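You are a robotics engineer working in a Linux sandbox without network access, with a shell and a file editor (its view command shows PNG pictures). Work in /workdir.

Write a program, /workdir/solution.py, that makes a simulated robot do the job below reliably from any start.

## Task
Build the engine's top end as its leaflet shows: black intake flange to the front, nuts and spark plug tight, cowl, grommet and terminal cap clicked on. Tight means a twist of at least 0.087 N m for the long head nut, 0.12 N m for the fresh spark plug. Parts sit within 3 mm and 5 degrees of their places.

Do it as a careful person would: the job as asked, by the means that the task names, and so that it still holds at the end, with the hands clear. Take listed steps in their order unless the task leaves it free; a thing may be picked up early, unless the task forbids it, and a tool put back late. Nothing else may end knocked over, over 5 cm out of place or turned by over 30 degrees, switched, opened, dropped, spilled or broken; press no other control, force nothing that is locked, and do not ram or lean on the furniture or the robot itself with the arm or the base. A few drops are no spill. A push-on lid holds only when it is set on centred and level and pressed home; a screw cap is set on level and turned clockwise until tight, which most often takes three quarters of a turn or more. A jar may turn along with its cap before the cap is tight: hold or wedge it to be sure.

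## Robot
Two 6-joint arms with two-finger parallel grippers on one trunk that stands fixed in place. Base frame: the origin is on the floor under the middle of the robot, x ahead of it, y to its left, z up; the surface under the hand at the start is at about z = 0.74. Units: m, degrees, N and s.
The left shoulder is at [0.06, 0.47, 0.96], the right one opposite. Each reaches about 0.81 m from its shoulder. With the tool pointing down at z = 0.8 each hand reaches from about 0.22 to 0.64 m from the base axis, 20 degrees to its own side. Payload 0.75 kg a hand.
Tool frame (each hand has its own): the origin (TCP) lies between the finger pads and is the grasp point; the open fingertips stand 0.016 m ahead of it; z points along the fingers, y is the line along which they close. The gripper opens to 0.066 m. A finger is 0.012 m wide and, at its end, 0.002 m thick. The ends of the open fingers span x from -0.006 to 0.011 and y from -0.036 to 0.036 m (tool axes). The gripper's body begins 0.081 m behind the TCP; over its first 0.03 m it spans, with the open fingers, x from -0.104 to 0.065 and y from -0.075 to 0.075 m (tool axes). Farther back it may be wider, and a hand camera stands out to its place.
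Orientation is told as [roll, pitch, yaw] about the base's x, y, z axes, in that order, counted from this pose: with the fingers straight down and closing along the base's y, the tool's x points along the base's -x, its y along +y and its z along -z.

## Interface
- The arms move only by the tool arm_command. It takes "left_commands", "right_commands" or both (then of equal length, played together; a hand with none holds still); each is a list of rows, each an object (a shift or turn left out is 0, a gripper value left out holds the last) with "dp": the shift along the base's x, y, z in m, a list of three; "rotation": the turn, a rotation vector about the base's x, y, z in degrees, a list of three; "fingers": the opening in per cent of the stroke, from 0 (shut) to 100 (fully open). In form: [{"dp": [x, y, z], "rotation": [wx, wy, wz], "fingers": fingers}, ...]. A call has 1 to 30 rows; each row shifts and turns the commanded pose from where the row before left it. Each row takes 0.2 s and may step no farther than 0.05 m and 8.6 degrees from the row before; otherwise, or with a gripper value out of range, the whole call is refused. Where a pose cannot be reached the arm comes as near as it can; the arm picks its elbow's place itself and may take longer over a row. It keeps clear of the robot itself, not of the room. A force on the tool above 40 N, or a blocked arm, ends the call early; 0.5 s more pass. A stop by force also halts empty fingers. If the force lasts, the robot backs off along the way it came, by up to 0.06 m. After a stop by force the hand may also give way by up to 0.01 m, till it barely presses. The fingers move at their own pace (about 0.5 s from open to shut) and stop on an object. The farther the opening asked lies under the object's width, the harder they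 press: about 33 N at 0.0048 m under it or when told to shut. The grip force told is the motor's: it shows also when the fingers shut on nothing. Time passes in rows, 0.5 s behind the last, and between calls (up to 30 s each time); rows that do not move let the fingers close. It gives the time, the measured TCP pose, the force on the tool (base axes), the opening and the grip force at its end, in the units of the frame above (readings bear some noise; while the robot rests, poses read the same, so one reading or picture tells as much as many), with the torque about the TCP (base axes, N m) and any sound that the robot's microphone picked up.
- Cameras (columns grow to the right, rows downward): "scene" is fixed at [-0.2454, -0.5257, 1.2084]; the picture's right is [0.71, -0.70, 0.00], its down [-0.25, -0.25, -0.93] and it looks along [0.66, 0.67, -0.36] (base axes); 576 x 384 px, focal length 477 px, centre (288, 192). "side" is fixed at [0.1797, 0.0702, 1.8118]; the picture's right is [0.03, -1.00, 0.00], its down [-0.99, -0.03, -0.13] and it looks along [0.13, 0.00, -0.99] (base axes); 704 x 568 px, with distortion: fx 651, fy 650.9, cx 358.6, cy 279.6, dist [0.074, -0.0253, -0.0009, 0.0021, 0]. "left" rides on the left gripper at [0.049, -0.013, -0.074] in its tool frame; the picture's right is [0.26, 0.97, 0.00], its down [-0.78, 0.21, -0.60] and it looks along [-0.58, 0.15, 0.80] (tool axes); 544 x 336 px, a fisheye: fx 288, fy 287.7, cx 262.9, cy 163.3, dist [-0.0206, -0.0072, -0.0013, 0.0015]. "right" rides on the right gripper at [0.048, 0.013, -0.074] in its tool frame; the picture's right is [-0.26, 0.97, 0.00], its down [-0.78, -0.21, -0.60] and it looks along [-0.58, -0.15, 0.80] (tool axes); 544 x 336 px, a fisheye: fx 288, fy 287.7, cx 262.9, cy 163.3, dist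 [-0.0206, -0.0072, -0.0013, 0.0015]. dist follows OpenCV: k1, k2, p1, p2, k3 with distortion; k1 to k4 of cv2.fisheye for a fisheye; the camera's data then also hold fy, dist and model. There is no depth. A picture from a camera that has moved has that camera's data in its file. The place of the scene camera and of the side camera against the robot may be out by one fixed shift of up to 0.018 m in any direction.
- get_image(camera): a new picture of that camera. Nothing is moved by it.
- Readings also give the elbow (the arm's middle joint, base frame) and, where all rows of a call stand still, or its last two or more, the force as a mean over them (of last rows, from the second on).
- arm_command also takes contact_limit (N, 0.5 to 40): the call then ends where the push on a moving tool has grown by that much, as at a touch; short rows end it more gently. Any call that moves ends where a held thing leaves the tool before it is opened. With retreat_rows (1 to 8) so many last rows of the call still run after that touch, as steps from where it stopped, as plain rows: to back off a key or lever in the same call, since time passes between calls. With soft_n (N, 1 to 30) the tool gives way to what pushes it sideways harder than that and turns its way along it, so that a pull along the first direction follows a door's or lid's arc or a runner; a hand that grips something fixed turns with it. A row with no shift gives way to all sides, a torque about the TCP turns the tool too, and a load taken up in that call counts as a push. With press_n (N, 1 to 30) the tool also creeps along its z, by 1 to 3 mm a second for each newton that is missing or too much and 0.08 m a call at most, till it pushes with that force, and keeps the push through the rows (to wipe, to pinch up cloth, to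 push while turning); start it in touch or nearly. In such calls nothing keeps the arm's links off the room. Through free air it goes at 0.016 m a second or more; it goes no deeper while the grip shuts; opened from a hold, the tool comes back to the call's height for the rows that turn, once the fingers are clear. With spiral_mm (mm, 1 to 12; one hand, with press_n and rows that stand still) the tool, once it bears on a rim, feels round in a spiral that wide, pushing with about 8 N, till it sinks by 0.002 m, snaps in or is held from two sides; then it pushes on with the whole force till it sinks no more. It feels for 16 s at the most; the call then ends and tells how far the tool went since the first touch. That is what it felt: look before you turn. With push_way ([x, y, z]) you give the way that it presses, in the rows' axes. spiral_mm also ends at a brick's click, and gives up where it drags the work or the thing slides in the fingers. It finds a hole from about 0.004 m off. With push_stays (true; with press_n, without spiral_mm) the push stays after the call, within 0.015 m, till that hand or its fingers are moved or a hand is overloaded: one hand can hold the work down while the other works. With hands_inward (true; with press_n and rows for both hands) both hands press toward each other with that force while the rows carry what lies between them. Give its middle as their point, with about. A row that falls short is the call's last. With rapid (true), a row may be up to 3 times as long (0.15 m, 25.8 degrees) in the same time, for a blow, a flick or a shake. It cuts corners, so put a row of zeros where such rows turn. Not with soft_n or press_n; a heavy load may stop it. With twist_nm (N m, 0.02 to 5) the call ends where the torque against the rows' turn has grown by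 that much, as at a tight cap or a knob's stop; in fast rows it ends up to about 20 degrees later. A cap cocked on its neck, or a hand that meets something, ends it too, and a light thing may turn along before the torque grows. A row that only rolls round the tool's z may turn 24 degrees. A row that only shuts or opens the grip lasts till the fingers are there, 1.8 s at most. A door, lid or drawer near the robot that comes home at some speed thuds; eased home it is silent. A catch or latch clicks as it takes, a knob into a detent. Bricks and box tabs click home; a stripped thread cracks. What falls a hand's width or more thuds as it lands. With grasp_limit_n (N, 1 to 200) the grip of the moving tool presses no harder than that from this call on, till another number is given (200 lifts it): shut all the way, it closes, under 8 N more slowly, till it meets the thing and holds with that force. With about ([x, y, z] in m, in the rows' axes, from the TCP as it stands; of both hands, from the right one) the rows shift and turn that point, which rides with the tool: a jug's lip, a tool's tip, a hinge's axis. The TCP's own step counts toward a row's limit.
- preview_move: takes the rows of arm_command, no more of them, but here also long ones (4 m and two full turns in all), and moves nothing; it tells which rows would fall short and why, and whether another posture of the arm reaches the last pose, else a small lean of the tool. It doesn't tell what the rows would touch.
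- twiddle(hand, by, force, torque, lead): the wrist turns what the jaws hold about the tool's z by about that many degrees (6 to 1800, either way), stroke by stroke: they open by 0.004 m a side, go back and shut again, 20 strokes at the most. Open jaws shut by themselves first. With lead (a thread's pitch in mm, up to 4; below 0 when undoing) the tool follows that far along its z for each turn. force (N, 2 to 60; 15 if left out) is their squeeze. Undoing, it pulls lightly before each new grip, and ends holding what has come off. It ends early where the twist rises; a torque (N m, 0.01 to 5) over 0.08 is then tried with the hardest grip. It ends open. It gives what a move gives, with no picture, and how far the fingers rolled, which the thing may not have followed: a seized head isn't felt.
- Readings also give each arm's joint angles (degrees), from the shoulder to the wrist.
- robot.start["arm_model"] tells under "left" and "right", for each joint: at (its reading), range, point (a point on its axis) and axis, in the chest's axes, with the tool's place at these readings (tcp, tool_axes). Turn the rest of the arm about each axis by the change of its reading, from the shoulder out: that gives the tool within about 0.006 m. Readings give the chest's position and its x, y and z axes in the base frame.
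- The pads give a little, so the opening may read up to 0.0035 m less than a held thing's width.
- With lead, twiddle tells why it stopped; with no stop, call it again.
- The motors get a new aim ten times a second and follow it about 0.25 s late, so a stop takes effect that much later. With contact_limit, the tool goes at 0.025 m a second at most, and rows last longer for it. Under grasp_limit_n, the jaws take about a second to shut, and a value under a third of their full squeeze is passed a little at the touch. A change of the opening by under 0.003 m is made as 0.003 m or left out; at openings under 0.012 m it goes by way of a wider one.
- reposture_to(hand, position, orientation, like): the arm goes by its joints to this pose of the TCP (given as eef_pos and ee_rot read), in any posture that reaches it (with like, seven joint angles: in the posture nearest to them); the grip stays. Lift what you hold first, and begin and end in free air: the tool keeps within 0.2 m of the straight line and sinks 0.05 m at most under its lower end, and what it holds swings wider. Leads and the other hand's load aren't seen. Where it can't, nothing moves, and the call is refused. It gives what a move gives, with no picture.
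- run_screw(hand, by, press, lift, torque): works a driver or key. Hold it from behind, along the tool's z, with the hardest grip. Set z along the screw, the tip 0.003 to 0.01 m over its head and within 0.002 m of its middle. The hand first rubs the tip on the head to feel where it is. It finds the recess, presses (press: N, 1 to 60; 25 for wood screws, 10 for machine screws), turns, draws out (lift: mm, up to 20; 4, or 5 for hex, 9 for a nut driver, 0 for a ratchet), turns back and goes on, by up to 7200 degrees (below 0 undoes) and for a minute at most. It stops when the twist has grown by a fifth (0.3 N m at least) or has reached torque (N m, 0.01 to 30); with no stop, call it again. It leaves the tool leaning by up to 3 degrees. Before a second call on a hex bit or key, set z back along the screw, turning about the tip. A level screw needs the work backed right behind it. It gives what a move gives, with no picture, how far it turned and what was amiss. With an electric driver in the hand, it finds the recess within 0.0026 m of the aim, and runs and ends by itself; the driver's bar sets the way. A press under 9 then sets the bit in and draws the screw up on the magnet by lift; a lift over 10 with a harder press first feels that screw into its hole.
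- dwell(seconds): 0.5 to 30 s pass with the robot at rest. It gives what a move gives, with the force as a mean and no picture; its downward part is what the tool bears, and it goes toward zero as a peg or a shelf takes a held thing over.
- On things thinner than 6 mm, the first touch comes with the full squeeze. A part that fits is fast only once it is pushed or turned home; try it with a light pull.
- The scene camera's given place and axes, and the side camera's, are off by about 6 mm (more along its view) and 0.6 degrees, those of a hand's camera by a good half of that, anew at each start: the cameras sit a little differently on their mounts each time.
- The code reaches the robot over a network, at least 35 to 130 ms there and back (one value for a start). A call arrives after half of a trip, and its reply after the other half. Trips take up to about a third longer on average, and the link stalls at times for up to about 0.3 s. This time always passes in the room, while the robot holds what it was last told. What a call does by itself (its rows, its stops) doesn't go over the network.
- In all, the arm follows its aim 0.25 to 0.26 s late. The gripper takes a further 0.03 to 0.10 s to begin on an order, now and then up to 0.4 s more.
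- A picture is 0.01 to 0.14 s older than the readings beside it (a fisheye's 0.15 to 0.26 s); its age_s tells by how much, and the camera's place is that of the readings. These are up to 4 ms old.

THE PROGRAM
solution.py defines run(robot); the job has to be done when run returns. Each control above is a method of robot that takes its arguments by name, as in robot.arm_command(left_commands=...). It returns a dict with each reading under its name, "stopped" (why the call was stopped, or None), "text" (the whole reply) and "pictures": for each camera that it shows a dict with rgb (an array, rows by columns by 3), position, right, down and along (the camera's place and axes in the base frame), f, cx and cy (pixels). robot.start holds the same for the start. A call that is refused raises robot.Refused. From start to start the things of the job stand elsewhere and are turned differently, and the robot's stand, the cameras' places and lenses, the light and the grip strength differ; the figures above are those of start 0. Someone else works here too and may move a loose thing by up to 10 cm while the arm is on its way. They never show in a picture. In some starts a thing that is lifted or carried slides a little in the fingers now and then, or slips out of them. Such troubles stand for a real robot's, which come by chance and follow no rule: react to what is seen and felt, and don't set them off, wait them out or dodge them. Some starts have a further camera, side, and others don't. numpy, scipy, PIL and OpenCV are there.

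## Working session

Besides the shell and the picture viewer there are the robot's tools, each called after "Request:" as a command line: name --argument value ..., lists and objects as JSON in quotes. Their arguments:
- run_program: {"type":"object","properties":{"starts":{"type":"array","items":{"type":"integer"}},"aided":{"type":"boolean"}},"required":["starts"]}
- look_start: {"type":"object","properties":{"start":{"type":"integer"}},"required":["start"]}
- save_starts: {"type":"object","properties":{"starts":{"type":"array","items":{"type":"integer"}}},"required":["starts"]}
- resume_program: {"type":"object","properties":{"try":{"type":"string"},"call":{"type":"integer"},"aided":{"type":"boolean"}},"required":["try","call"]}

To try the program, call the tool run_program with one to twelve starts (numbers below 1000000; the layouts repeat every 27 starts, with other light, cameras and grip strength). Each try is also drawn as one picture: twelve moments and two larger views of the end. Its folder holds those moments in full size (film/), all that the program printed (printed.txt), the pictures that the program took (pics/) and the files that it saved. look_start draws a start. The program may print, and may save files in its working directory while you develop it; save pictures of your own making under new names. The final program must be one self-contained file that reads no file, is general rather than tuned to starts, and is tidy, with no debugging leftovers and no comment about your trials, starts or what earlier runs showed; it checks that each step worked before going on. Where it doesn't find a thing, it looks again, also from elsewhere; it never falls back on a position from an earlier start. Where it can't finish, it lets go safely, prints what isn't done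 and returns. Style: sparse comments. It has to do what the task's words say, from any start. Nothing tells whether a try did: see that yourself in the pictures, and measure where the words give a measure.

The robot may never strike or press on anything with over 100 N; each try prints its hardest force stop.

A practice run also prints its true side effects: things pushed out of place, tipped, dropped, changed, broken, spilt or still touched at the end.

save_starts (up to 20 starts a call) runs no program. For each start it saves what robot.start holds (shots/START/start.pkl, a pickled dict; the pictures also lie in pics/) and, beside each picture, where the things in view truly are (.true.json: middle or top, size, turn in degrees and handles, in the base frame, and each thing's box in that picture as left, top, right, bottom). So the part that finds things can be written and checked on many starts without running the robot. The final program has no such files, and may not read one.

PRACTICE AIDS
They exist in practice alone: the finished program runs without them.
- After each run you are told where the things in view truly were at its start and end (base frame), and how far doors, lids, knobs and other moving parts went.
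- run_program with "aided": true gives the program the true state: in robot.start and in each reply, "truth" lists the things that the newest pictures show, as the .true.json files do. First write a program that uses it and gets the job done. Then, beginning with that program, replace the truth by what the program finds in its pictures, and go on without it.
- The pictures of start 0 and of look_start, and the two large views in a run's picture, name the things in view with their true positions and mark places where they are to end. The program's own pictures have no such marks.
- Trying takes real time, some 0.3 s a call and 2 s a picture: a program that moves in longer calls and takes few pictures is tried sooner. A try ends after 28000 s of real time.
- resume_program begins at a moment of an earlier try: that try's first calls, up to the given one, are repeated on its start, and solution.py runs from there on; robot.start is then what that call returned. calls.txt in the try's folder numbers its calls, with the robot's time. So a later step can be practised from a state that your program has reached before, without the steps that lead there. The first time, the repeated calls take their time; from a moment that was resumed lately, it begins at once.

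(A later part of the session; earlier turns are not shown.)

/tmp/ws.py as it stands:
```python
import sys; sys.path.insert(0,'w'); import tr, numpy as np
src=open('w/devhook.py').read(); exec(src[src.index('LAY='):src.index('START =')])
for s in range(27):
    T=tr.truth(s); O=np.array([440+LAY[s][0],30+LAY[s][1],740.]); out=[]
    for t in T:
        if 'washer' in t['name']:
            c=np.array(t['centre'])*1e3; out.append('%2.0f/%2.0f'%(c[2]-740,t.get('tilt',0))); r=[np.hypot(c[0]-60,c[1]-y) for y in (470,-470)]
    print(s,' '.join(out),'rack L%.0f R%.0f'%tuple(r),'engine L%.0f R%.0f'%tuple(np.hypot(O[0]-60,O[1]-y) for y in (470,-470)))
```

```bash
cd /workdir/w; cat devhook.py; echo -----; cat src/f_room.py; echo ----; cat ed.py sm.py lg.sh
```

```text
# ================================================================ DEV
import pickle, time, sys, os, traceback
np.set_printoptions(precision=2, suppress=True, linewidth=200)
DEV = dict(calls=0, n=0, views=[], t0=time.time())
_call, _look = Rig.call, Arm.look
LOG = open('log.txt', 'w')
def log(*a): print('[%d|%d]' % (DEV['calls'], DEV['n']), *a, flush=True, file=LOG)
def call(self, name, **k):
    r = _call(self, name, **k); DEV['calls'] += 1
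    if name != 'get_image' and (r.get('stopped') or 'short' in r.get('text', '')):
        log('STOP', name, r.get('stopped'), [l[:300] for l in r['text'].split('\n') if 'short' in l or 'note' in l.lower()])
    if name == 'get_image': DEV['pic'] = list(r['pictures'].values())[0]; DEV['truth'] = r.get('truth')
    return r
def look(self):
    v = _look(self); v.n = DEV['n']
    p = {k: x for k, x in DEV['pic'].items() if k != 'rgb'}
    cv2.imwrite('v%04d.png' % v.n, v.rgb[:, :, ::-1])
    extra = DEV['snap']() if 'snap' in DEV else {}
    pickle.dump(dict(pic=p, side=self.side, q=v.q, hand=v.hand.local, mount=self.mount, gap=v.gap, truth=DEV['truth'], call=DEV['calls'],
                     other=self.rig.other(self).hand, other_gap=self.rig.other(self).gap, **extra), open('v%04d.pkl' % v.n, 'wb'))
    DEV['n'] += 1
    return v
Rig.call, Arm.look = call, look

LAY={0:(0,0),1:(0,0),3:(0,0),21:(0,0),5:(0,-50),6:(0,-50),23:(0,-50),15:(0,50),26:(0,50),11:(0,100),8:(50,0),10:(50,0),12:(50,0),13:(50,0),19:(50,0),25:(50,0),4:(50,-50),16:(50,-50),18:(50,-50),22:(50,-50),9:(50,-100),24:(50,100),20:(100,0),2:(100,-50),7:(100,-100),14:(100,50),17:(150,0)}
START = int(os.getcwd().split('start')[-1].split('_')[0])
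ORIGIN = np.array([440 + LAY[START % 27][0], 30 + LAY[START % 27][1], 740.])
def shots():
    sys.path.insert(0, '/workdir/w'); c = os.getcwd(); os.chdir('/workdir'); import tr; T = tr.truth(START % 27); os.chdir(c)
    return [(t['name'], np.array(t['centre']) * 1e3 - ORIGIN, t['yaw'], t.get('tilt', 0), np.array(t['size']) * 1e3) for t in T]

NAMED = dict(base=BASE_GASKET, barrel=BARREL, copper=COPPER_GASKET, head=HEAD, washer=WASHER, nut=NUT, plug=PLUG, cowl=COWL, grommet=GROMMET, cap=CAP)
def kind_of(n): return NAMED.get(n.split()[0] if 'gasket' in n else n.split()[-1])
def error_of(part):
    c = [(np.array(t['centre']) * 1e3 - ORIGIN, t) for t in DEV.get('truth') or [] if kind_of(t['name']) is part.kind]
    if not c: return 'unseen'
    p, t = min(c, key=lambda c: norm(c[0] - part.middle)); mid = carry(part.pose, [-3 * (part.kind is BARREL), 0, part.kind.height / 2])
    return 'TRUE%s err%s yaw %.0f tilt %s' % (p.round(), (mid - p).round(1), wrapped(heading(part.pose[:, 0]) - t['yaw'] - 90, part.kind.period or 1), t.get('tilt', 0))
def save(bench, tag, seats=()):
    S = dict(calls=DEV['calls'], n=DEV['n'], arms=[dict(shoulder=a.calibration.shoulder, values=a.calibration.values, sights=a.calibration.sights, mount=a.mount, command=a.command, bias=a.bias, drift=a.drift, held_gap=a.held_gap) for a in bench.rig.arms],
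             parts=[(p.kind.name, p.local, p.mounted, p.parent and p.parent.side) for p in bench.things], unknown=bench.unknown, seats=[(s.done, s.part and bench.things.index(s.part)) for s in seats], staged=[p.staged for p in bench.things], last_seen={k.name: v for k, v in bench.last_seen.items()})
    pickle.dump(S, open('%s.state' % tag, 'wb'))
def load(robot, run, tag):
    S = pickle.load(open('/workdir/runs/%03d_start%d/%s.state' % (run, START, tag), 'rb')); rig = Rig.__new__(Rig)
    rig.robot, rig.reply, rig.still, rig.clicks = robot, dict(robot.start), False, 0; rig.bumps = []; rig.arms = []
    for side, c in zip(('left', 'right'), S['arms']):
        s = 1 if side == 'left' else -1
        a = Arm.__new__(Arm); a.rig, a.side, a.shoulder = rig, side, shift(60, s * 470, 960); a.parked = joints_for(inverse(a.shoulder) @ tool_pose((330, s * 370, 1040), -s * 20, 3))
        a.calibration = Calibration(c['shoulder']); a.calibration.values = c['values']; a.calibration.sights = c['sights']
        a.slipped = False; a.mount, a.command, a.bias, a.drift, a.held, a.held_gap = c['mount'], c['command'], np.zeros(6), c['drift'], None, c.get('held_gap', 0); rig.arms.append(a)
    rig.left, rig.right = rig.arms; DEV['calls'] = S['calls']; b = Bench(rig)
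    for n, T, m, h in S['parts']:
        p = Part([k for k in KINDS if k.name == n][0], T); p.mounted = m; b.things.append(p)
        if h: p.parent = getattr(rig, h); p.parent.held = p
    if 'unknown' in S: b.unknown = S['unknown']; b.unseen[:] = False; b.floor = clutter_heights(b.unknown, rig.left.base[0, 3] + 116); DEV['n'] = S['n']
    b.seats = seats()
    for p, f in zip(b.things, S.get('staged', ())): p.staged = f
    b.last_seen = {k: S['last_seen'][k.name] for k in KINDS if k.name in S.get('last_seen', {})}
    for s, (done, i) in zip(b.seats, S.get('seats', ())): s.done, s.part = done, None if i is None else b.things[i]
    return b
def shot(views, bodies, part, tag='o'):
    ims = []
    for v in views:
        c = v.project(part.middle); R = int((part.kind.radius * 1.25 + part.kind.height * .3 + 16) * 288 / norm(part.middle - v.eye)); s = 200 / R
        A = np.array([[-s, 0, 200 + s * c[0]], [0, -s, 200 + s * c[1]]]); a = cv2.warpAffine(np.ascontiguousarray(v.rgb[:, :, ::-1]), A, (400, 400), flags=cv2.INTER_CUBIC); a = ((a / 255.) ** .75 * 255).astype(np.uint8)
        for b in bodies:
            e = v.outline(b, bodies)
            if len(e):
                P, uv, n, _ = v.across(b.pose, e); d, t = v.find_edges(uv, n, 1.5)
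                for p, k in zip(uv, (t > .15) & (abs(d) < .8)): cv2.circle(a, tuple(int(x) for x in (A @ np.r_[p, 1]) * 16), 14, ((0, 255, 0) if b is part else (255, 200, 0)) if k else (255, 0, 255), -1, cv2.LINE_AA, 4)
        cv2.putText(a, str(v.n), (4, 16), 0, .55, (0, 255, 255), 2); cv2.imwrite('%s%04d.jpg' % (tag, v.n), a)
def true_of(name):
    return [(np.round(np.array(t['centre']) * 1e3 - ORIGIN), t['yaw'], t.get('tilt')) for t in DEV['truth'] or [] if name in t['name']]
_call2 = Rig.call
def call2(self, name, **k):
    r = _call2(self, name, **k)
    if r.get('sound') or 'sound' in r.get('text', '').lower() or 'heard' in r.get('text', '').lower(): log('SOUND', {k: v for k, v in r.items() if 'sound' in k}, [l for l in r['text'].split('\n') if 'sound' in l.lower() or 'heard' in l.lower()])
    return r
Rig.call = call2
TRACE = []
_call3 = Rig.call
def call3(self, name, **k):
    r = _call3(self, name, **k)
    if name != 'get_image' and hasattr(self, 'arms'):
        side = 'left' if 'left_commands' in k or k.get('hand') == 'left' else 'right'; a = getattr(self, side); rows = k.get(side + '_commands', [])
        e = dict(call=DEV['calls'], name=name, side=side, before=a.command.copy(), q=a.q, rows=rows, t=r['time_s'], force=a.reading('force'), torque=a.reading('torque'), gap=a.gap, stopped=r.get('stopped'), opts={x: y for x, y in k.items() if 'commands' not in x}, hand=a.hand, joints=r[side + '_joint angles'])
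        with open('trace.pkl', 'ab') as f: pickle.dump(e, f)
    return r
Rig.call = call3
-----


# ---------------------------------------------------------------- keeping clear

def skin(solids, pitch):
    """Points spread over the faces of four-sided solids."""
    points = []
    for solid in solids:
        low, high = solid.corners[:4], solid.corners[4:]
        for t in np.linspace(0, 1, int(norm(high - low).max() / pitch) + 2):
            ring = low + t * (high - low)
            for a, b in zip(ring, np.roll(ring, -1, 0)):
                points.append(np.linspace(a, b, int(norm(b - a) / pitch) + 1, endpoint=False))
    return np.concatenate(points)


PALM_SOLIDS = [*[Solid(s * np.array([(38, 0), (24, 75), (-24, 75), (-38, 0)]), -108, -80, show='') for s in (1, -1)],
               Solid(rectangle(34, 50, x=49), -108, -80, show=''), Solid(rectangle(70, 56, x=-70), -150, -88, show=''),
               Solid(rectangle(70, 70), -230, -108, show='')]
PALM = skin(PALM_SOLIDS, 18)
BALLS = np.array([(0, 0, -5, 38), (0, 35, -55, 38), (0, -35, -55, 38), (0, 45, -105, 45), (0, -45, -105, 45),
                  (-72, 0, -115, 45), (45, 0, -92, 38), (0, 0, -165, 48)], float)


@lru_cache
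def finger_skin(gap, pitch):
    return skin(finger_solids(gap), pitch)


def finger_ridges(gap):
    """Points along the long edges of the fingers' ends."""
    return np.concatenate([np.linspace(s.corners[4:], s.corners[:4], 40)[:11].reshape(-1, 3) for s in finger_solids(gap)[::2]])


def hand_shape(gap):
    return Shape(*finger_solids(gap, 's'), *PALM_SOLIDS)


def forearm(arm, Q):
    elbow, wrist, _ = (arm.base @ T for T in links(Q))
    t = np.linspace(0, 1, 9)[:, None]
    return elbow[..., None, :3, 3] * t + wrist[..., None, :3, 3] * (1 - t)


def balls(arm, Q):
    return np.concatenate([carry(arm.calibration.hand(Q), BALLS[:, :3]), forearm(arm, Q)], -2), np.r_[BALLS[:, 3], [45] * 9]


def apart(arm, Q, other, q=None):
    """Room between this arm, at each of the readings Q, and the other."""
    (here, r), (there, s) = balls(arm, Q), balls(other, other.q if q is None else q)
    return (norm(here[..., None, :] - there) - r[:, None] - s).min((-1, -2))


def widened(image, radius):
    pitch = radius // 4
    steps = square_grid(radius - pitch)
    disc = (norm(steps) < radius - pitch + 0.3) & ((steps % max(pitch, 1) == 0) | (np.abs(steps) == radius - pitch)).all(-1)
    return cv2.dilate(cv2.dilate(image, np.ones((2 * pitch + 1,) * 2, np.uint8)), disc.astype(np.uint8))


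class Relief:
    """The height of everything on the table on a 1 mm grid, and how deep the robot would reach into it."""
    CORNER, SIZE = np.array([-400, -480]), (840, 1120)

    def __init__(self, bodies, floor):
        self.heights = floor.copy()
        for body in bodies:
            for solid in body.shape.solids:
                corners, T = carry(body.pose, solid.corners), body.pose @ solid.place
                cells = np.clip(corners[:, :2] - self.CORNER, 0, np.array(self.SIZE) - 2)
                (x0, y0), (x1, y1) = cells.min(0).astype(int), cells.max(0).astype(int) + 2
                mask = np.zeros((x1 - x0, y1 - y0), np.uint8)
                cv2.fillConvexPoly(mask, cv2.convexHull(np.round(cells - [x0, y0]).astype(np.int32)[:, ::-1].copy()), 1)
                if lean(T) < 10 and solid.holes and solid.holes[0][2] > 10:
                    cv2.circle(mask, tuple(np.round(T[:2, 3] - self.CORNER - [x0, y0]).astype(int)[::-1].tolist()), int(solid.holes[0][2]), 0, -1)
                patch = self.heights[x0:x1, y0:y1]
                patch[mask > 0] = np.maximum(patch[mask > 0], corners[:, 2].max())
        self.maps = {0: self.heights}

    def depth(self, points, margin):
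        if margin not in self.maps:
            self.maps[margin] = widened(self.heights, margin)
        i, j = (np.clip((points[..., k] - (self.CORNER[k] - 0.5)).astype(np.int32), 0, self.SIZE[k] - 1) for k in (0, 1))
        return np.maximum((self.maps[margin].take(i * self.SIZE[1] + j) - points[..., 2]).max(-1), 0)

    def arm_depth(self, arm, Q, margin=0):
        palm = carry(arm.calibration.hand(Q), PALM) - [0, 0, 4 + margin]
        return np.maximum(self.depth(palm, 10 + margin), self.depth(forearm(arm, Q) - [0, 0, 40 + margin], 36))

    def reach_depth(self, arm, Q, margin):
        """The same for the whole arm with its fingers and its load."""
        points = finger_skin(round(arm.gap), 9)
        if arm.held:
            points = np.r_[points, carry(arm.held.local, arm.held.shape.corners[::2])]
        fingers = carry(arm.calibration.hand(Q), points) - [0, 0, margin]
        return np.maximum(self.depth(fingers, 4 + margin), self.arm_depth(arm, Q, margin))


def arc(start, goal, pace=1.0):
    """Joint readings from start to goal, evenly by the joints and a row apart."""
    poses = links(np.linspace(start, goal, 9))[2]
    d = offset(poses[1:], poses[:-1])
    count = max(norm(d[:, :3]).sum() / 6.5, norm(d[:, 3:]).sum() / 28, np.abs(goal - start).max() / 8) / pace
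    return np.linspace(start, goal, int(count + 0.999) + 1)[1:]


def sweep(arm, path):
    """A long move through free air."""
    arm.bias, arm.drift = np.zeros(6), np.eye(4)
    if not arm.follow(path):
        raise arm.bumped()
    arm.move(path[-1])


def raised(q, height):
    """Joint readings with the hand that much higher, drawn in where the arm would have to stretch."""
    T = shift(z=height) @ links(q)[2]
    wrist = T[:3, 3] - HAND * T[:3, 2]
    T[:2, 3] -= unit(wrist[:2]) * max(0, norm(wrist[:2]) - np.sqrt(max(590 ** 2 - wrist[2] ** 2, 0)))
    up = joints_for(T)
    return np.clip(np.where(np.abs(up - q) < 60, up, q), JOINT_LOW + 3, JOINT_HIGH - 3) if height else q


def route(arm, goal, relief):
    """Way points to the goal by the joints, and how near the way comes to anything."""
    start, best = arm.q, None
    for first, last in sorted(np.ndindex(5, 5), key=sum):
        stops = [start, raised(start, 55 * first), raised(goal, 55 * last), goal]
        Q = np.concatenate([[start]] + [arc(a, b, 0.5) for a, b in zip(stops, stops[1:])])
        gap = apart(arm, Q, arm.rig.other(arm))
        risk = np.maximum(relief.reach_depth(arm, Q, 1), -gap)
        cost = 30 * risk.sum() + relief.reach_depth(arm, Q, 14).sum() + np.maximum(25 - gap, 0).sum() + 0.5 * len(Q)
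        if best is None or cost < best[0]:
            best = cost, stops, risk[3:-2].max(initial=0)
        if cost <= 0.5 * len(Q):
            break
    return best[1:]


def travel(arm, goal, relief, make_way=True):
    """Goes to these joint readings clear of all things. The other arm makes way if it has to and holds nothing."""
    stops, risk = route(arm, goal, relief)
    other = arm.rig.other(arm)
    if risk > 6 and make_way and not (other.held or other.is_parked):
        travel(other, other.parked, relief, False)
        stops, risk = route(arm, goal, relief)
    if risk > 6:
        raise Trouble(f'the {arm.side} arm has no free way')
    sweep(arm, [q for a, b in zip(stops, stops[1:]) for q in arc(a, b, 0.7 if arm.held else 1.0)] or [goal])
----
def sub(f,a,b,n=1):
    f=f if '/' in f or f.endswith('.py') else __import__('glob').glob('/workdir/w/src/%s_*.py'%f)[0]
    s=open(f).read(); assert s.count(a)>=1,(f,a); assert n!=1 or s.count(a)==1,(f,a,s.count(a)); open(f,'w').write(s.replace(a,b))
def between(f,a,b,new):
    f=f if '/' in f or f.endswith('.py') else __import__('glob').glob('/workdir/w/src/%s_*.py'%f)[0]
    s=open(f).read(); assert s.count(a)==1,(f,a,s.count(a)); i=s.index(a); j=s.index(b,i+1) if b else len(s); open(f,'w').write(s[:i]+new+s[j:])
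import sys,glob,re
# sm.py run [starts]: one line for each start
for d in sorted(glob.glob('/workdir/runs/%03d_start*'%int(sys.argv[1])),key=lambda d:int(d.split('start')[-1])):
    s=int(d.split('start')[-1])
    if sys.argv[2:] and str(s) not in sys.argv[2:]: continue
    out=[]; cur=None; hov=0
    try: lines=open(d+'/log.txt').read().split('\n')
    except: continue
    for l in lines:
        m=re.search(r'=== deliver (\d+) (\w+)',l)
        if m:
            hov=0
            if m[1]!=cur: cur=m[1]; out.append(' '+cur)
            else: out.append('+')
        elif 'TROUBLE' in l:
            t=l.split('TROUBLE ')[1]; t=re.sub(r'the (base gasket|copper gasket|spark plug|terminal cap|washer|nut|barrel|head|cowl|grommet) ?','',t)
            out.append('<%s@%s>'%(' '.join(t.replace('the ','').replace('is ','').split()[:3]),l[1:l.index('|')]))
        elif 'STOPPED' in l: out.append('FAIL')
        elif 'REFUSED' in l: out.append('r')
        elif ' STOP ' in l and 'force' in l: out.append('F')
        elif 'Traceback' in l: out.append('CRASH')
        elif '] hover' in l:
            hov+=1
            if hov>1+(cur=='1'): out.append('h')
    print('%d(%d):'%(s,s%27)+''.join(out))
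#!/bin/bash
# lg.sh [run] [start]: log of a run, squeezed
cd /workdir; if [ -n "$1" ]; then d=$(ls -d runs/$(printf %03d $1)_start${2:-*} | head -1); else d=$(ls -dt runs/* | head -1); fi; echo $d
sed -E 's/np.float64//g; s/array//g; s/\.0\]/]/g; s/([0-9]\.[0-9]{2})[0-9]+/\1/g; s/ +/ /g; s/\[ /[/g; s/ \]/]/g; s/([0-9])\.([] ,])/\1\2/g; s/-0([] ,])/0\1/g; s/([^0-9])0\./\1./g; s/anchors/A/; s/ hand \[[^]]*\]//; s/measure/M/; s/ yaw -?0//' $d/log.txt | cut -c1-200
```

```bash
cd /workdir/w; cat src/e_arm.py; df -h /workdir | tail -1; ls ../runs | tail -14
```

```text
# ---------------------------------------------------------------- the arms

class Calibration:
    """Takes joint readings to the true pose of the fingers, learned from pictures of the engine."""
    SPREAD = np.r_[0.3, 0.3, 4, 60, 60, 4, 0.01, 3, 3, 3, 3, 3, 0.02, 0.15, 0.15, 0.8, 0.8, 0.02, 0.3, 0.3, 0.3, 0.6, 0.6, 0.6]

    def __init__(self, shoulder):
        self.shoulder, self.values, self.sights = shoulder, np.zeros(24), []

    def terms(self, values):
        return nudged(self.shoulder, values[:6]), values[6:12], values[12:18], nudged(np.eye(4), values[18:])

    def hand(self, q, values=None, torques=None):
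        base, zero, flex, tool = self.terms(self.values if values is None else values)
        return base @ links(q + zero + flex * (weight_torques(q) if torques is None else torques))[2] @ tool

    def joints(self, T):
        base, zero, flex, tool = self.terms(self.values)
        q = joints_for(inverse(base) @ T @ inverse(tool)) - zero
        return q - flex * weight_torques(q)

    def learn(self, q, T, information):
        slack = np.linalg.inv(information + np.diag(spread(10, 50.0) ** -2)) + np.diag(spread(0.1, 0.4) ** 2)
        self.sights.append((q, T, np.linalg.inv(np.linalg.cholesky(slack))))
        Q, seen, weights = map(np.array, zip(*self.sights))
        torques = weight_torques(Q)

        def misfit(values):
            miss = np.einsum('nij,nj->ni', weights, offset(seen, self.hand(Q, values, torques)))
            miss *= (1 + (miss ** 2).sum(1, keepdims=True) / 40) ** -0.25
            return np.r_[miss.ravel(), values / self.SPREAD]
        self.values = least_squares(misfit, self.values, x_scale=self.SPREAD, max_nfev=12).x


class Arm:
    """One arm. Its joints trail their command by a sag and a band of friction, which every move allows for."""
    GIVE = np.array([0.3, 0.28, 0.45, 1.3, 1.2, 1.5])
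    LEAST = np.array([0.2, 0.15, 0.15, 0, 0, 0])
    AMPLE = np.array([0.4, 0.9, 1.2, 0.9, 1.2, 3])

    def __init__(self, rig, side):
        self.rig, self.side = rig, side
        s = 1 if side == 'left' else -1
        self.shoulder = shift(60, s * 470, 960)
        self.parked = joints_for(inverse(self.shoulder) @ tool_pose((330, s * 370, 1040), -s * 20, 3))
        self.calibration = Calibration(shift(-500, 0, -740) @ self.shoulder)
        self.mount = inverse(self.shoulder @ links(self.q)[2]) @ camera_pose(rig.robot.start['pictures'][side])
        self.command, self.bias, self.drift = self.q, np.zeros(6), np.eye(4)
        self.held, self.held_gap, self.slipped = None, 0.0, False

    def reading(self, name):
        return np.array(self.rig.reply[f'{self.side}_{name}'], float)

    @property
    def q(self):
        T = np.eye(4)
        T[:3, :3] = Rotation.from_euler('xyz', self.reading('ee_rot'), degrees=True).as_matrix()
        return joints_for(inverse(self.shoulder) @ shift(*self.reading('eef_pos') * 1000) @ T @ DOWN)

    @property
    def hand(self):
        return self.hand_at(self.q)

    @property
    def pose(self):
        """Lets the arm stand as the parent frame of what it holds."""
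        return self.hand

    def hand_at(self, q):
        return self.drift @ self.calibration.hand(q)

    def joints(self, T):
        return self.calibration.joints(inverse(self.drift) @ T)

    @property
    def gap(self):
        return float(self.reading('finger_gap')) * 1000

    @property
    def base(self):
        return self.calibration.terms(self.calibration.values)[0]

    @property
    def is_parked(self):
        return np.abs(self.q - self.parked).max() < 3

    def leans(self, T):
        """Turns about the point of a hand at T: eight ways round for each degree."""
        point = shift(*carry(T, self.point))
        return point @ LEANS @ inverse(point)

    def reach(self, T):
        """Joint readings for T. Where it is out of reach, the hand leans as little as it has to."""
        Q = self.joints(self.leans(T) @ T)
        possible = joint_margin(Q) > -3
        if not possible.any():
            raise Trouble(f'the {self.side} arm cannot reach that far')
        return Q[possible.argmax()]

    def jacobian(self, q, point):
        """How a point of the hand moves for a degree of each joint."""
        points = carry(self.calibration.hand(q + 0.01 * np.eye(7, 6)), [point])[:, 0]
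        return (points[:6] - points[6]).T / 0.01

    def finished(self, reply, command):
        """False where the robot stopped early."""
        self.command = self.q if reply['stopped'] else np.array(command, float)
        if self.held and (self.gap < 0.4 * self.held_gap or 'left the tool' in str(reply['stopped'])):
            self.slipped = True
            raise Trouble(f'the {self.held.kind.name} slipped from the fingers')
        return not reply['stopped']

    def order(self, command):
        """Commands the joints outright. Rows add up their errors; this does not."""
        T = self.shoulder @ links(command)[2]
        like = np.insert(command * ([-1, 1, 1, -1, 1, -1] if self.side == 'left' else 1), 2, 0)
        angles = Rotation.from_matrix((T @ DOWN)[:3, :3]).as_euler('xyz', degrees=True)
        try:
            reply = self.rig.call('reposture_to', hand=self.side, position=list(T[:3, 3] / 1000), orientation=list(angles), like=list(like))
        except Trouble as trouble:
            log('REFUSED', trouble, command.round())
            return self.play([command])
        return self.finished(reply, command)

    def play(self, steps, **options):
        """Plays joint commands as rows; a plain number among them sets the fingers' gap."""
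        rows, last = [], self.command
        for step in steps:
            if np.ndim(step):
                d = offset(links(step)[2], links(last)[2])
                count = int(max(norm(d[:3]) / 8.5, norm(d[3:]) / 48)) + 1
                rows += [dict(dp=list(d[3:] / 1000 / count), rotation=list(d[:3] / count))] * count
                last = step
            else:
                rows.append(dict(fingers=float(np.clip(step / WIDE * 100, 0, 100))))
        return all(self.finished(self.rig.call('arm_command', **{self.side + '_commands': rows[i:i + 30]}, **options), last)
                   for i in range(0, len(rows), 30))

    def command_for(self, q, start):
        """The command that takes the joints from start to q."""
        load, way = weight_torques(q), np.clip((q - start) / 0.15, -1, 1)
        sag = np.array([0, 0.12 + 0.138 * load[1], 0.46, 0.9 * load[3], 0.07, 0])
        band = np.array([0.12, 0.2 + 0.09 * load[1], 0.46, 0.22, 0.26, 0.2])
        return q - sag + way * band - self.bias

    def bumped(self):
        """Notes where the hand met something, and gives the trouble to raise."""
        self.rig.bumps.append(carry(self.hand, self.point)[:2])
        return Trouble(f'the {self.side} arm was stopped on its way')

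    def move(self, q):
        if not self.order(self.command_for(q, self.q)):
            raise self.bumped()

    def follow(self, path, **options):
        """Moves the joints through these readings in one sweep, with gaps among them as in play."""
        last, steps = self.q, []
        for step in path:
            steps.append(self.command_for(step, last) if np.ndim(step) else step)
            last = step if np.ndim(step) else last
        return self.play(steps, **options)

    @property
    def point(self):
        """The point of the hand whose place matters most."""
        return self.held.local[:3, 3] if self.held else TIP

    def miss(self, T):
        return carry(self.hand, self.point) - carry(T, self.point)

    def step(self, T):
        """One short move to T. The coarse big joints stay put where the others can make up for them."""
        q = self.reach(T)
        idle, J = np.abs(self.q - q) < self.LEAST, self.jacobian(q, self.point) * [[1], [1], [0.4]]
        change, free = (self.q - q) * idle, J * ~idle
        self.move(q + change - np.linalg.solve(free.T @ free + 0.4 * np.eye(6), free.T @ J @ change))

    def steer(self, T):
        """Goes straight to T, after a first short step that takes up the slack of the joints."""
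        start = self.hand
        d = offset(T, start)
        length = max(norm(d[3:]), 2 * norm(d[:3]))
        for part in ([2.5 / length] if length > 7 else []) + list(np.linspace(0, 1, int(length / 30) + 2)[1:]):
            self.step(nudged(start, d * part))

    def land(self, T, height, tolerance=0.8):
        """Comes down to T from that height, after it has learned in the air above how the joints trail on such a way.

        The hand turns a little as it sinks, so that no joint stands still and sticks.
        """
        q = self.reach(T)
        T = self.hand_at(q)
        leans = self.leans(T)[16:24]
        near, far = self.joints(shift(z=height) @ leans @ T), self.joints(shift(z=height + 6) @ leans @ leans @ T)
        lively = np.sqrt(np.clip((far - near) * (near - q) / self.AMPLE ** 2, 0, 1)).sum(1)
        best = np.argmax(lively + 0.2 * np.sign(near - q)[:, 2] + 0.3 * np.minimum(joint_margin(far), 0))
        for k in range(4):
            self.move(far[best])
            self.move(near[best])
            miss = self.miss(shift(z=height) @ T)
            self.bias = np.clip(self.bias + np.linalg.pinv(self.jacobian(q, self.point)) @ miss / (k + 1.3), -0.5, 0.5)
            if norm(miss * [1, 1, 0.5]) < tolerance:
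                break
        self.move(q)
        log('land', k, miss.round(1), self.miss(T).round(1), 'q2 %.0f lively %.1f' % (q[2], lively[best]), 'F', self.reading('force').round())
        return self.miss(T)

    def fingers(self, gap, force=None):
        self.play([gap, gap], **({} if force is None else dict(grasp_limit_n=force)))

    def strain(self, point, force):
        """What the command has to lead the soft joints by to press with this force at a point of the hand."""
        return self.GIVE * np.degrees(force @ self.jacobian(self.q, point)) / 1000

    def shove(self, point, force):
        return self.play([self.command + self.strain(point, force)])

    def feel(self, T):
        """Where the held part rests on a rim above T, rubs it round on that rim till it drops."""
        for radius in 0.8, 1.5, 2.2, 1.1, 2.8:
            height, press = self.miss(T)[2], self.strain(self.point, [0, 0, -6])
            if height < 2.8:
                break
            self.follow([self.reach(shift(x, y, height) @ T) + press for x, y in circle(radius, count=9)])
            log('feel', radius, self.miss(T).round(1), 'F', self.reading('force').round())

    def relax(self):
        """Stops pressing on whatever the hand touches."""
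        self.move(self.q)

    def trust(self, view):
        """Takes the hand's pose as it was found in a picture."""
        self.drift = view.hand.local @ inverse(self.calibration.hand(view.q))

    def look(self):
        self.rig.rest()
        picture = self.rig.call('get_image', camera=self.side)['pictures'][self.side]
        view = View(picture, self.hand, self.mount, self.gap)
        view.arm, view.q = self, self.q
        return view


def camera_pose(picture):
    T = shift(*np.array(picture['position']) * 1000)
    T[:3, :3] = Rotation.from_matrix(np.c_[picture['right'], picture['down'], picture['along']]).as_matrix()
    return T


class Rig:
    def __init__(self, robot):
        self.robot, self.reply, self.still, self.clicks, self.bumps = robot, dict(robot.start), False, 0, []
        self.left, self.right = self.arms = Arm(self, 'left'), Arm(self, 'right')

    def call(self, name, **arguments):
        try:
            reply = getattr(self.robot, name)(**arguments)
        except self.robot.Refused as refusal:
            raise Trouble(f'the robot refused: {refusal}') from refusal
        self.reply.update({k: v for k, v in reply.items() if k != 'pictures'})
        self.still = name in ('dwell', 'get_image')
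        self.clicks += any('snap' in line or 'click' in line for line in reply['text'].splitlines() if line.startswith('heard'))
        return reply

    def rest(self):
        """Pictures come late, so the arms have to stand for a moment first."""
        if not self.still:
            self.call('dwell', seconds=0.5)

    def other(self, arm):
        return self.right if arm is self.left else self.left
/dev/vda        252G   21G   61G  26% /
062_start609
062_start610
063_start1000
063_start1001
063_start1002
063_start1003
063_start1004
063_start1005
063_start1006
063_start1007
063_start1008
063_start1009
063_start1010
063_start1011
```

```bash
cd /workdir; cat w/ws.py | head -40; python w/ws.py washer 55 | tail -40 | cut -c1-220
```

```text
import glob,re,sys,collections,numpy as np
kind=sys.argv[1]; C=collections.Counter(); L=[]; bad=[]
for d in sorted(glob.glob('/workdir/runs/0[56][0-9]_start*')):
    run=int(d.split('/')[-1][:3])
    if run<int(sys.argv[2]): continue
    try: t=open(d+'/log.txt').read()
    except: continue
    for blk in re.split(r'(?=\[\d+\|\d+\] === )',t):
        if not re.match(r'\S+ === deliver \d+ '+kind,blk) or 'hover 0' not in blk: continue
        blk=blk.split('best tool')[0]
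        n=blk.count('] hover'); tr=re.search(r'TROUBLE (.*)',blk); C[n,tr and tr[1][:40]]+=1
        m=re.search(r'hover 0\n\S+ land (\d) \[(.*?)\] \[(.*?)\] q2 (\d+) lively (\S+)',blk)
        if m: L.append(np.r_[n,np.array(m[2].split(),float),np.array(m[3].split(),float),float(m[4]),float(m[5]),int(m[1])])
        if n>1 or tr: bad.append((run,d.split('start')[-1],blk[1:blk.index('|')],n,tr and tr[1][:30],m and m[3]))
print(sorted(C.items(),key=str)); L=np.array(L); r=np.hypot(L[:,4],L[:,5]); print('miss pct',np.percentile(r,[50,80,90,95,99]).round(2),'mean',L[:,4:7].mean(0).round(2),'sd',L[:,4:7].std(0).round(2))
for b in bad: print(*b)
[((1, 'the washer does not show in the fingers'), 1), ((1, 'the washer has turned in the fingers '), 1), ((1, 'the washer is not on its seat'), 1), ((1, None), 164), ((2, None), 9), ((3, None), 2), ((8, 'the washer does 
miss pct [0.42 0.67 1.03 1.58 2.19] mean [0.12 0.06 0.52] sd [0.47 0.48 1.26]
56 279 551 2 None -0.4  1.7  3.9
56 281 589 2 None -0.2 -2.   2.8
56 287 509 2 None 1.6 0.1 2.3
57 301 645 2 None  1.8 -0.3  4.9
57 301 720 2 None  0.9 -0.1  3.1
57 311 464 2 None 1.3 0.2 3.9
58 328 1030 2 None -0.5  2.1  4.5
58 342 908 1 the washer does not show in th -0.2 -0.1  0. 
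58 344 636 1 the washer is not on its seat -0.1 -0.   0.9
59 504 617 2 None  2.1 -0.3  5.2
59 505 503 3 None -1.   2.1  3.7
59 515 560 1 the washer has turned in the f 0.5 0.  2.4
59 530 498 8 the washer does not go on  1.3 1.3 5.8
59 530 700 2 None  2.1 -0.9  3.7
61 584 811 3 None 0.5 1.  3.7
```

```bash
cd /workdir; cat w/src/d_vision.py
```

```text
# ---------------------------------------------------------------- pictures

def sample(image, uv):
    uv = uv.astype(np.float32)
    return cv2.remap(image, uv[..., 0], uv[..., 1], cv2.INTER_CUBIC, borderMode=cv2.BORDER_REPLICATE)


class View:
    """A hand camera's picture, with the frames of the hand and the camera when it was taken."""
    BINS, PAD = 8, 70

    def __init__(self, picture, hand, mount, gap):
        self.rgb = np.ascontiguousarray(picture['rgb'])
        self.focal = np.array([picture['f'], picture.get('fy', picture['f'])])
        self.centre = np.array([picture['cx'], picture['cy']])
        self.bend = np.r_[np.asarray(picture['dist'])[3::-1], 1.0]
        self.size = np.array(self.rgb.shape[1::-1])
        self.hand, self.gap = Frame(hand), gap
        self.camera = Frame(mount, parent=self.hand)
        self.tone = cv2.GaussianBlur(np.sqrt(self.rgb.astype(np.float32) + 8) * 16, (0, 0), 0.6)
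        self.clear = self.clear_of_fingers()

    @property
    def eye(self):
        return self.camera.pose[:3, 3]

    def project(self, points):
        X = carry(inverse(self.camera.pose), points)
        r = norm(X[..., :2]) + 1e-9
        angle = np.arctan2(r, X[..., 2])
        return X[..., :2] * (angle * np.polyval(self.bend, np.minimum(angle, 1.4) ** 2) / r)[..., None] * self.focal + self.centre

    def ray(self, uv):
        x = (np.asarray(uv, float) - self.centre) / self.focal
        angle = r = norm(x)[..., None] + 1e-9
        for _ in range(5):
            angle = r / np.polyval(self.bend, angle ** 2)
        return np.concatenate([x / r * np.sin(angle), np.cos(angle)], -1) @ self.camera.pose[:3, :3].T

    def on_level(self, uv, z):
        way = self.ray(uv)
        return self.eye + way * (z - self.eye[2]) / np.minimum(way[..., 2:], -1e-3)

    @cached_property
    def tints(self):
        """Brightness, redness and blueness of each pixel as logarithms, counted from those of the table."""
        rgb = np.log(cv2.GaussianBlur(self.rgb.astype(np.float32), (0, 0), 0.8) + 6)
        v, u = np.nonzero(self.clear[::6, ::6])
        x, y, _ = self.on_level(6 * np.c_[u, v], 0).T
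        table = (np.abs(x + 30) < 180) & (np.abs(y - 30) < 330)
        r, g, b = np.moveaxis(rgb - np.median(rgb[6 * v, 6 * u][table | (table.sum() < 80)], 0), -1, 0)
        return np.stack([g, r - g, b - g], -1)

    @cached_property
    def bare(self):
        """Where the picture shows the bare table: wide, smooth patches of its colour."""
        tone = cv2.GaussianBlur(self.tone, (0, 0), 0.9)
        slope = norm(np.concatenate([cv2.Sobel(tone, -1, 1, 0), cv2.Sobel(tone, -1, 0, 1)], -1)) / 8
        light, red, blue = np.moveaxis(self.tints, -1, 0)
        smooth = self.clear & (slope < max(2.2, 3 * np.median(slope[self.clear])))
        smooth &= (np.abs(red) < 0.2) & (np.abs(blue) < 0.25) & (light > -0.9)
        smooth = cv2.morphologyEx(smooth.astype(np.uint8), cv2.MORPH_OPEN, np.ones((5, 5), np.uint8))
        labels = cv2.connectedComponents(smooth, connectivity=4)[1]
        area = np.bincount(labels.ravel())
        table = (area > 1500) & (np.abs(np.bincount(labels.ravel(), (blue - red).ravel())) < 0.12 * area)
        return cv2.dilate(table[labels] * smooth, np.ones((3, 3), np.uint8)) > 0

    def clear_of_fingers(self):
        mask = np.zeros(self.size[::-1], np.uint8)
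        for solid in finger_solids(self.gap):
            a, b = solid.corners[:, None], solid.corners[None]
            points = np.concatenate([(a + t * (b - a)).reshape(-1, 3) for t in (0, 0.25, 0.5)])
            uv = self.project(carry(self.hand.pose, points))
            cv2.fillConvexPoly(mask, cv2.convexHull(np.round(uv).astype(np.int32)), 1)
        mask = cv2.dilate(mask, np.ones((5, 5), np.uint8))
        v, u = np.indices(mask.shape)
        mask[norm((np.stack([u, v], -1) - self.centre) / self.focal) > LENS_RIM] = 1
        mask[:3] = mask[-3:] = mask[:, :3] = mask[:, -3:] = 1
        return mask == 0

    def at(self, image, uv):
        i = np.clip(np.round(uv).astype(int), 0, self.size - 1)
        return image[i[..., 1], i[..., 0]]

    def shows(self, uv):
        return self.at(self.clear, uv)

    def outline(self, body, blockers=()):
        """The body's edge points that this camera should see, as rows of point and tangent in the body's frame."""
        T = body.pose
        edges = body.shape.edges[body.shape.facing(carry(inverse(T), self.eye))]
        edges = edges[self.shows(self.project(carry(T, edges[:, :3])))]
        for other in [body] + [b for b in blockers if b is not body]:
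            back = inverse(other.pose)
            edges = edges[~other.shape.hides(carry(back @ T, edges[:, :3]), carry(back, self.eye))]
        return edges[:, :6]

    def across(self, T, edges):
        """World points, their pixels, the edges' normals in the picture and the pixel shift along these per mm."""
        P, tangent = carry(T, edges[:, :3]), edges[:, 3:6] @ T[:3, :3].T
        side = unit(np.cross(P - self.eye, tangent))
        uv, ahead, aside = self.project(np.stack([P, P + 0.1 * tangent, P + 0.1 * side]))
        normal = unit(ahead - uv)[:, ::-1] * [1, -1]
        return P, uv, normal, side * ((aside - uv) * normal).sum(1)[:, None] / 0.1

    def find_edges(self, uv, normal, reach):
        """Distance along each normal to the likeliest edge, and how much that edge counts."""
        steps = np.arange(-reach - 1, reach + 1.01, 0.5)
        line = uv[:, None] + steps[:, None] * normal[:, None]
        tangent = (normal[:, ::-1] * [1, -1])[:, None]
        a, b, c = (sample(self.tone, line + k * tangent) for k in (-1, 0, 1))
        mean = (a + b + c) / 3
        G = norm(mean[:, 2:] - mean[:, :-2])
        straight = G[:, 1:-1] > 0.9 * norm(c - a)[:, 2:-2]
        peak = (G[:, 1:-1] >= G[:, 2:]) & (G[:, 1:-1] >= G[:, :-2]) & straight
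        merit = peak * np.sqrt(G[:, 1:-1]) * np.exp(-0.5 * (steps[2:-2] / (0.8 * reach)) ** 2)
        rows, i = np.arange(len(uv)), merit.argmax(1) + 1
        before, top, after = G[rows, i - 1], G[rows, i], G[rows, i + 1]
        distance = steps[i + 1] + np.clip(0.25 * (before - after) / (before - 2 * top + after - 1e-9), -0.5, 0.5)
        return distance, (merit.max(1) > 0) * np.clip((top - 3) / 10, 0, 1)

    @cached_property
    def maps(self):
        """For each edge direction, how near every pixel is to such an edge, in per cent."""
        gx, gy = cv2.Sobel(self.tone, -1, 1, 0) / 8, cv2.Sobel(self.tone, -1, 0, 1) / 8
        xx, yy, xy = (gx * gx).sum(2), (gy * gy).sum(2), (gx * gy).sum(2)
        strength, angle = np.sqrt(xx + yy), 0.5 * np.arctan2(2 * xy, xx - yy)
        v, u = np.indices(strength.shape)
        here, step = np.stack([u, v], -1), np.stack([np.cos(angle), np.sin(angle)], -1)
        ridge = (strength >= sample(strength, here + step)) & (strength >= sample(strength, here - step))
        edge = ridge * np.clip((strength - 2.5) / 7, 0, 1) * self.clear
        maps = []
        for k in range(self.BINS):
            match = edge * np.clip(3 * np.cos(2 * angle - 2 * np.pi * k / self.BINS) - 1.6, 0, 1)
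            near = cv2.GaussianBlur(cv2.dilate(match.astype(np.float32), np.ones((2, 2), np.uint8), anchor=(0, 0)), (0, 0), 0.9)
            maps.append(np.pad(100 * np.where(self.clear, near, 0.15), self.PAD, constant_values=15))
        return np.array(maps).astype(np.uint8)

    def matches(self, T, edges, shifts):
        """How well an outline matches the picture at each of these shifts, in pixels."""
        _, uv, normal, _ = self.across(T, edges[::len(edges) // 160 + 1])
        k = np.round(np.arctan2(normal[:, 1], normal[:, 0]) / np.pi * self.BINS).astype(int) % self.BINS
        u, v = (np.clip(np.floor(uv).astype(int), 0, self.size - 1) + self.PAD).T
        du, dv = np.moveaxis(np.clip(np.round(shifts).astype(int), -self.PAD, self.PAD), -1, 0)
        _, rows, columns = self.maps.shape
        return self.maps.ravel()[((k * rows + v) * columns + u) + (dv * columns + du)[..., None]].mean(-1) / 100


def square_grid(reach, step=1.0):
    steps = step * np.arange(-int(reach / step), int(reach / step) + 1)
    return np.stack(np.meshgrid(steps, steps, indexing='ij'), -1)


def refine(pairs, free, blockers=(), reaches=(4, 3, 2, 1.5, 1.5)):
    """Moves the free frames till, for each pair of a view and a body, the body's edges lie on the picture's.

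    free maps a frame to (expected pose, spread of its six nudges). Gives the share of each body's edge
    points that each view confirms, with their number, and the information that the pictures hold.
    """
    frames = list(free)
    bodies = list(dict.fromkeys([body for _, body in pairs] + list(blockers)))
    support = {}
    for step, reach in enumerate(reaches):
        if step % 2 == 0:
            outlines = {(view, body): view.outline(body, bodies) for view, body in pairs}
        H, g = np.zeros((6 * len(frames),) * 2), np.zeros(6 * len(frames))
        for (view, body), edges in outlines.items():
            support[view, body] = 0.0, len(edges)
            if len(edges) < 4:
                continue
            P, uv, normal, slope = view.across(body.pose, edges)
            distance, trust = view.find_edges(uv, normal, reach)
            J = np.zeros((len(P), len(g)))
            for i, frame in enumerate(frames):
                sign = (frame in body.chain()) - (frame in view.camera.chain())
                if sign:
                    axes = frame.parent.pose[:3, :3] if frame.parent else np.eye(3)
                    J[:, 6 * i:6 * i + 6] = sign * np.c_[np.radians(np.cross(P - frame.pose[:3, 3], slope)) @ axes, slope @ axes]
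            weight = trust / (1 + (distance / (0.3 * reach)) ** 2) / (0.4 * reach) ** 2
            H += J.T @ (J * weight[:, None])
            g += J.T @ (weight * distance)
            support[view, body] = np.mean((trust > 0.15) & (np.abs(distance) < 0.8)), len(edges)
        if frames:
            prior = np.concatenate([np.asarray(free[f][1], float) ** -2 for f in frames])
            drift = np.concatenate([offset(f.local, free[f][0]) for f in frames])
            d = np.linalg.solve(H + np.diag(prior), g - prior * drift)
            for i, frame in enumerate(frames):
                frame.local = nudged(frame.local, d[6 * i:6 * i + 6])
    return support, H


def spread(degrees, mm):
    return np.r_[np.broadcast_to(degrees, 3), np.broadcast_to(mm, 3)]


def share(support):
    shares, counts = np.reshape(list(support.values()), (-1, 2)).T
    return shares @ counts / max(counts.sum(), 40)
```

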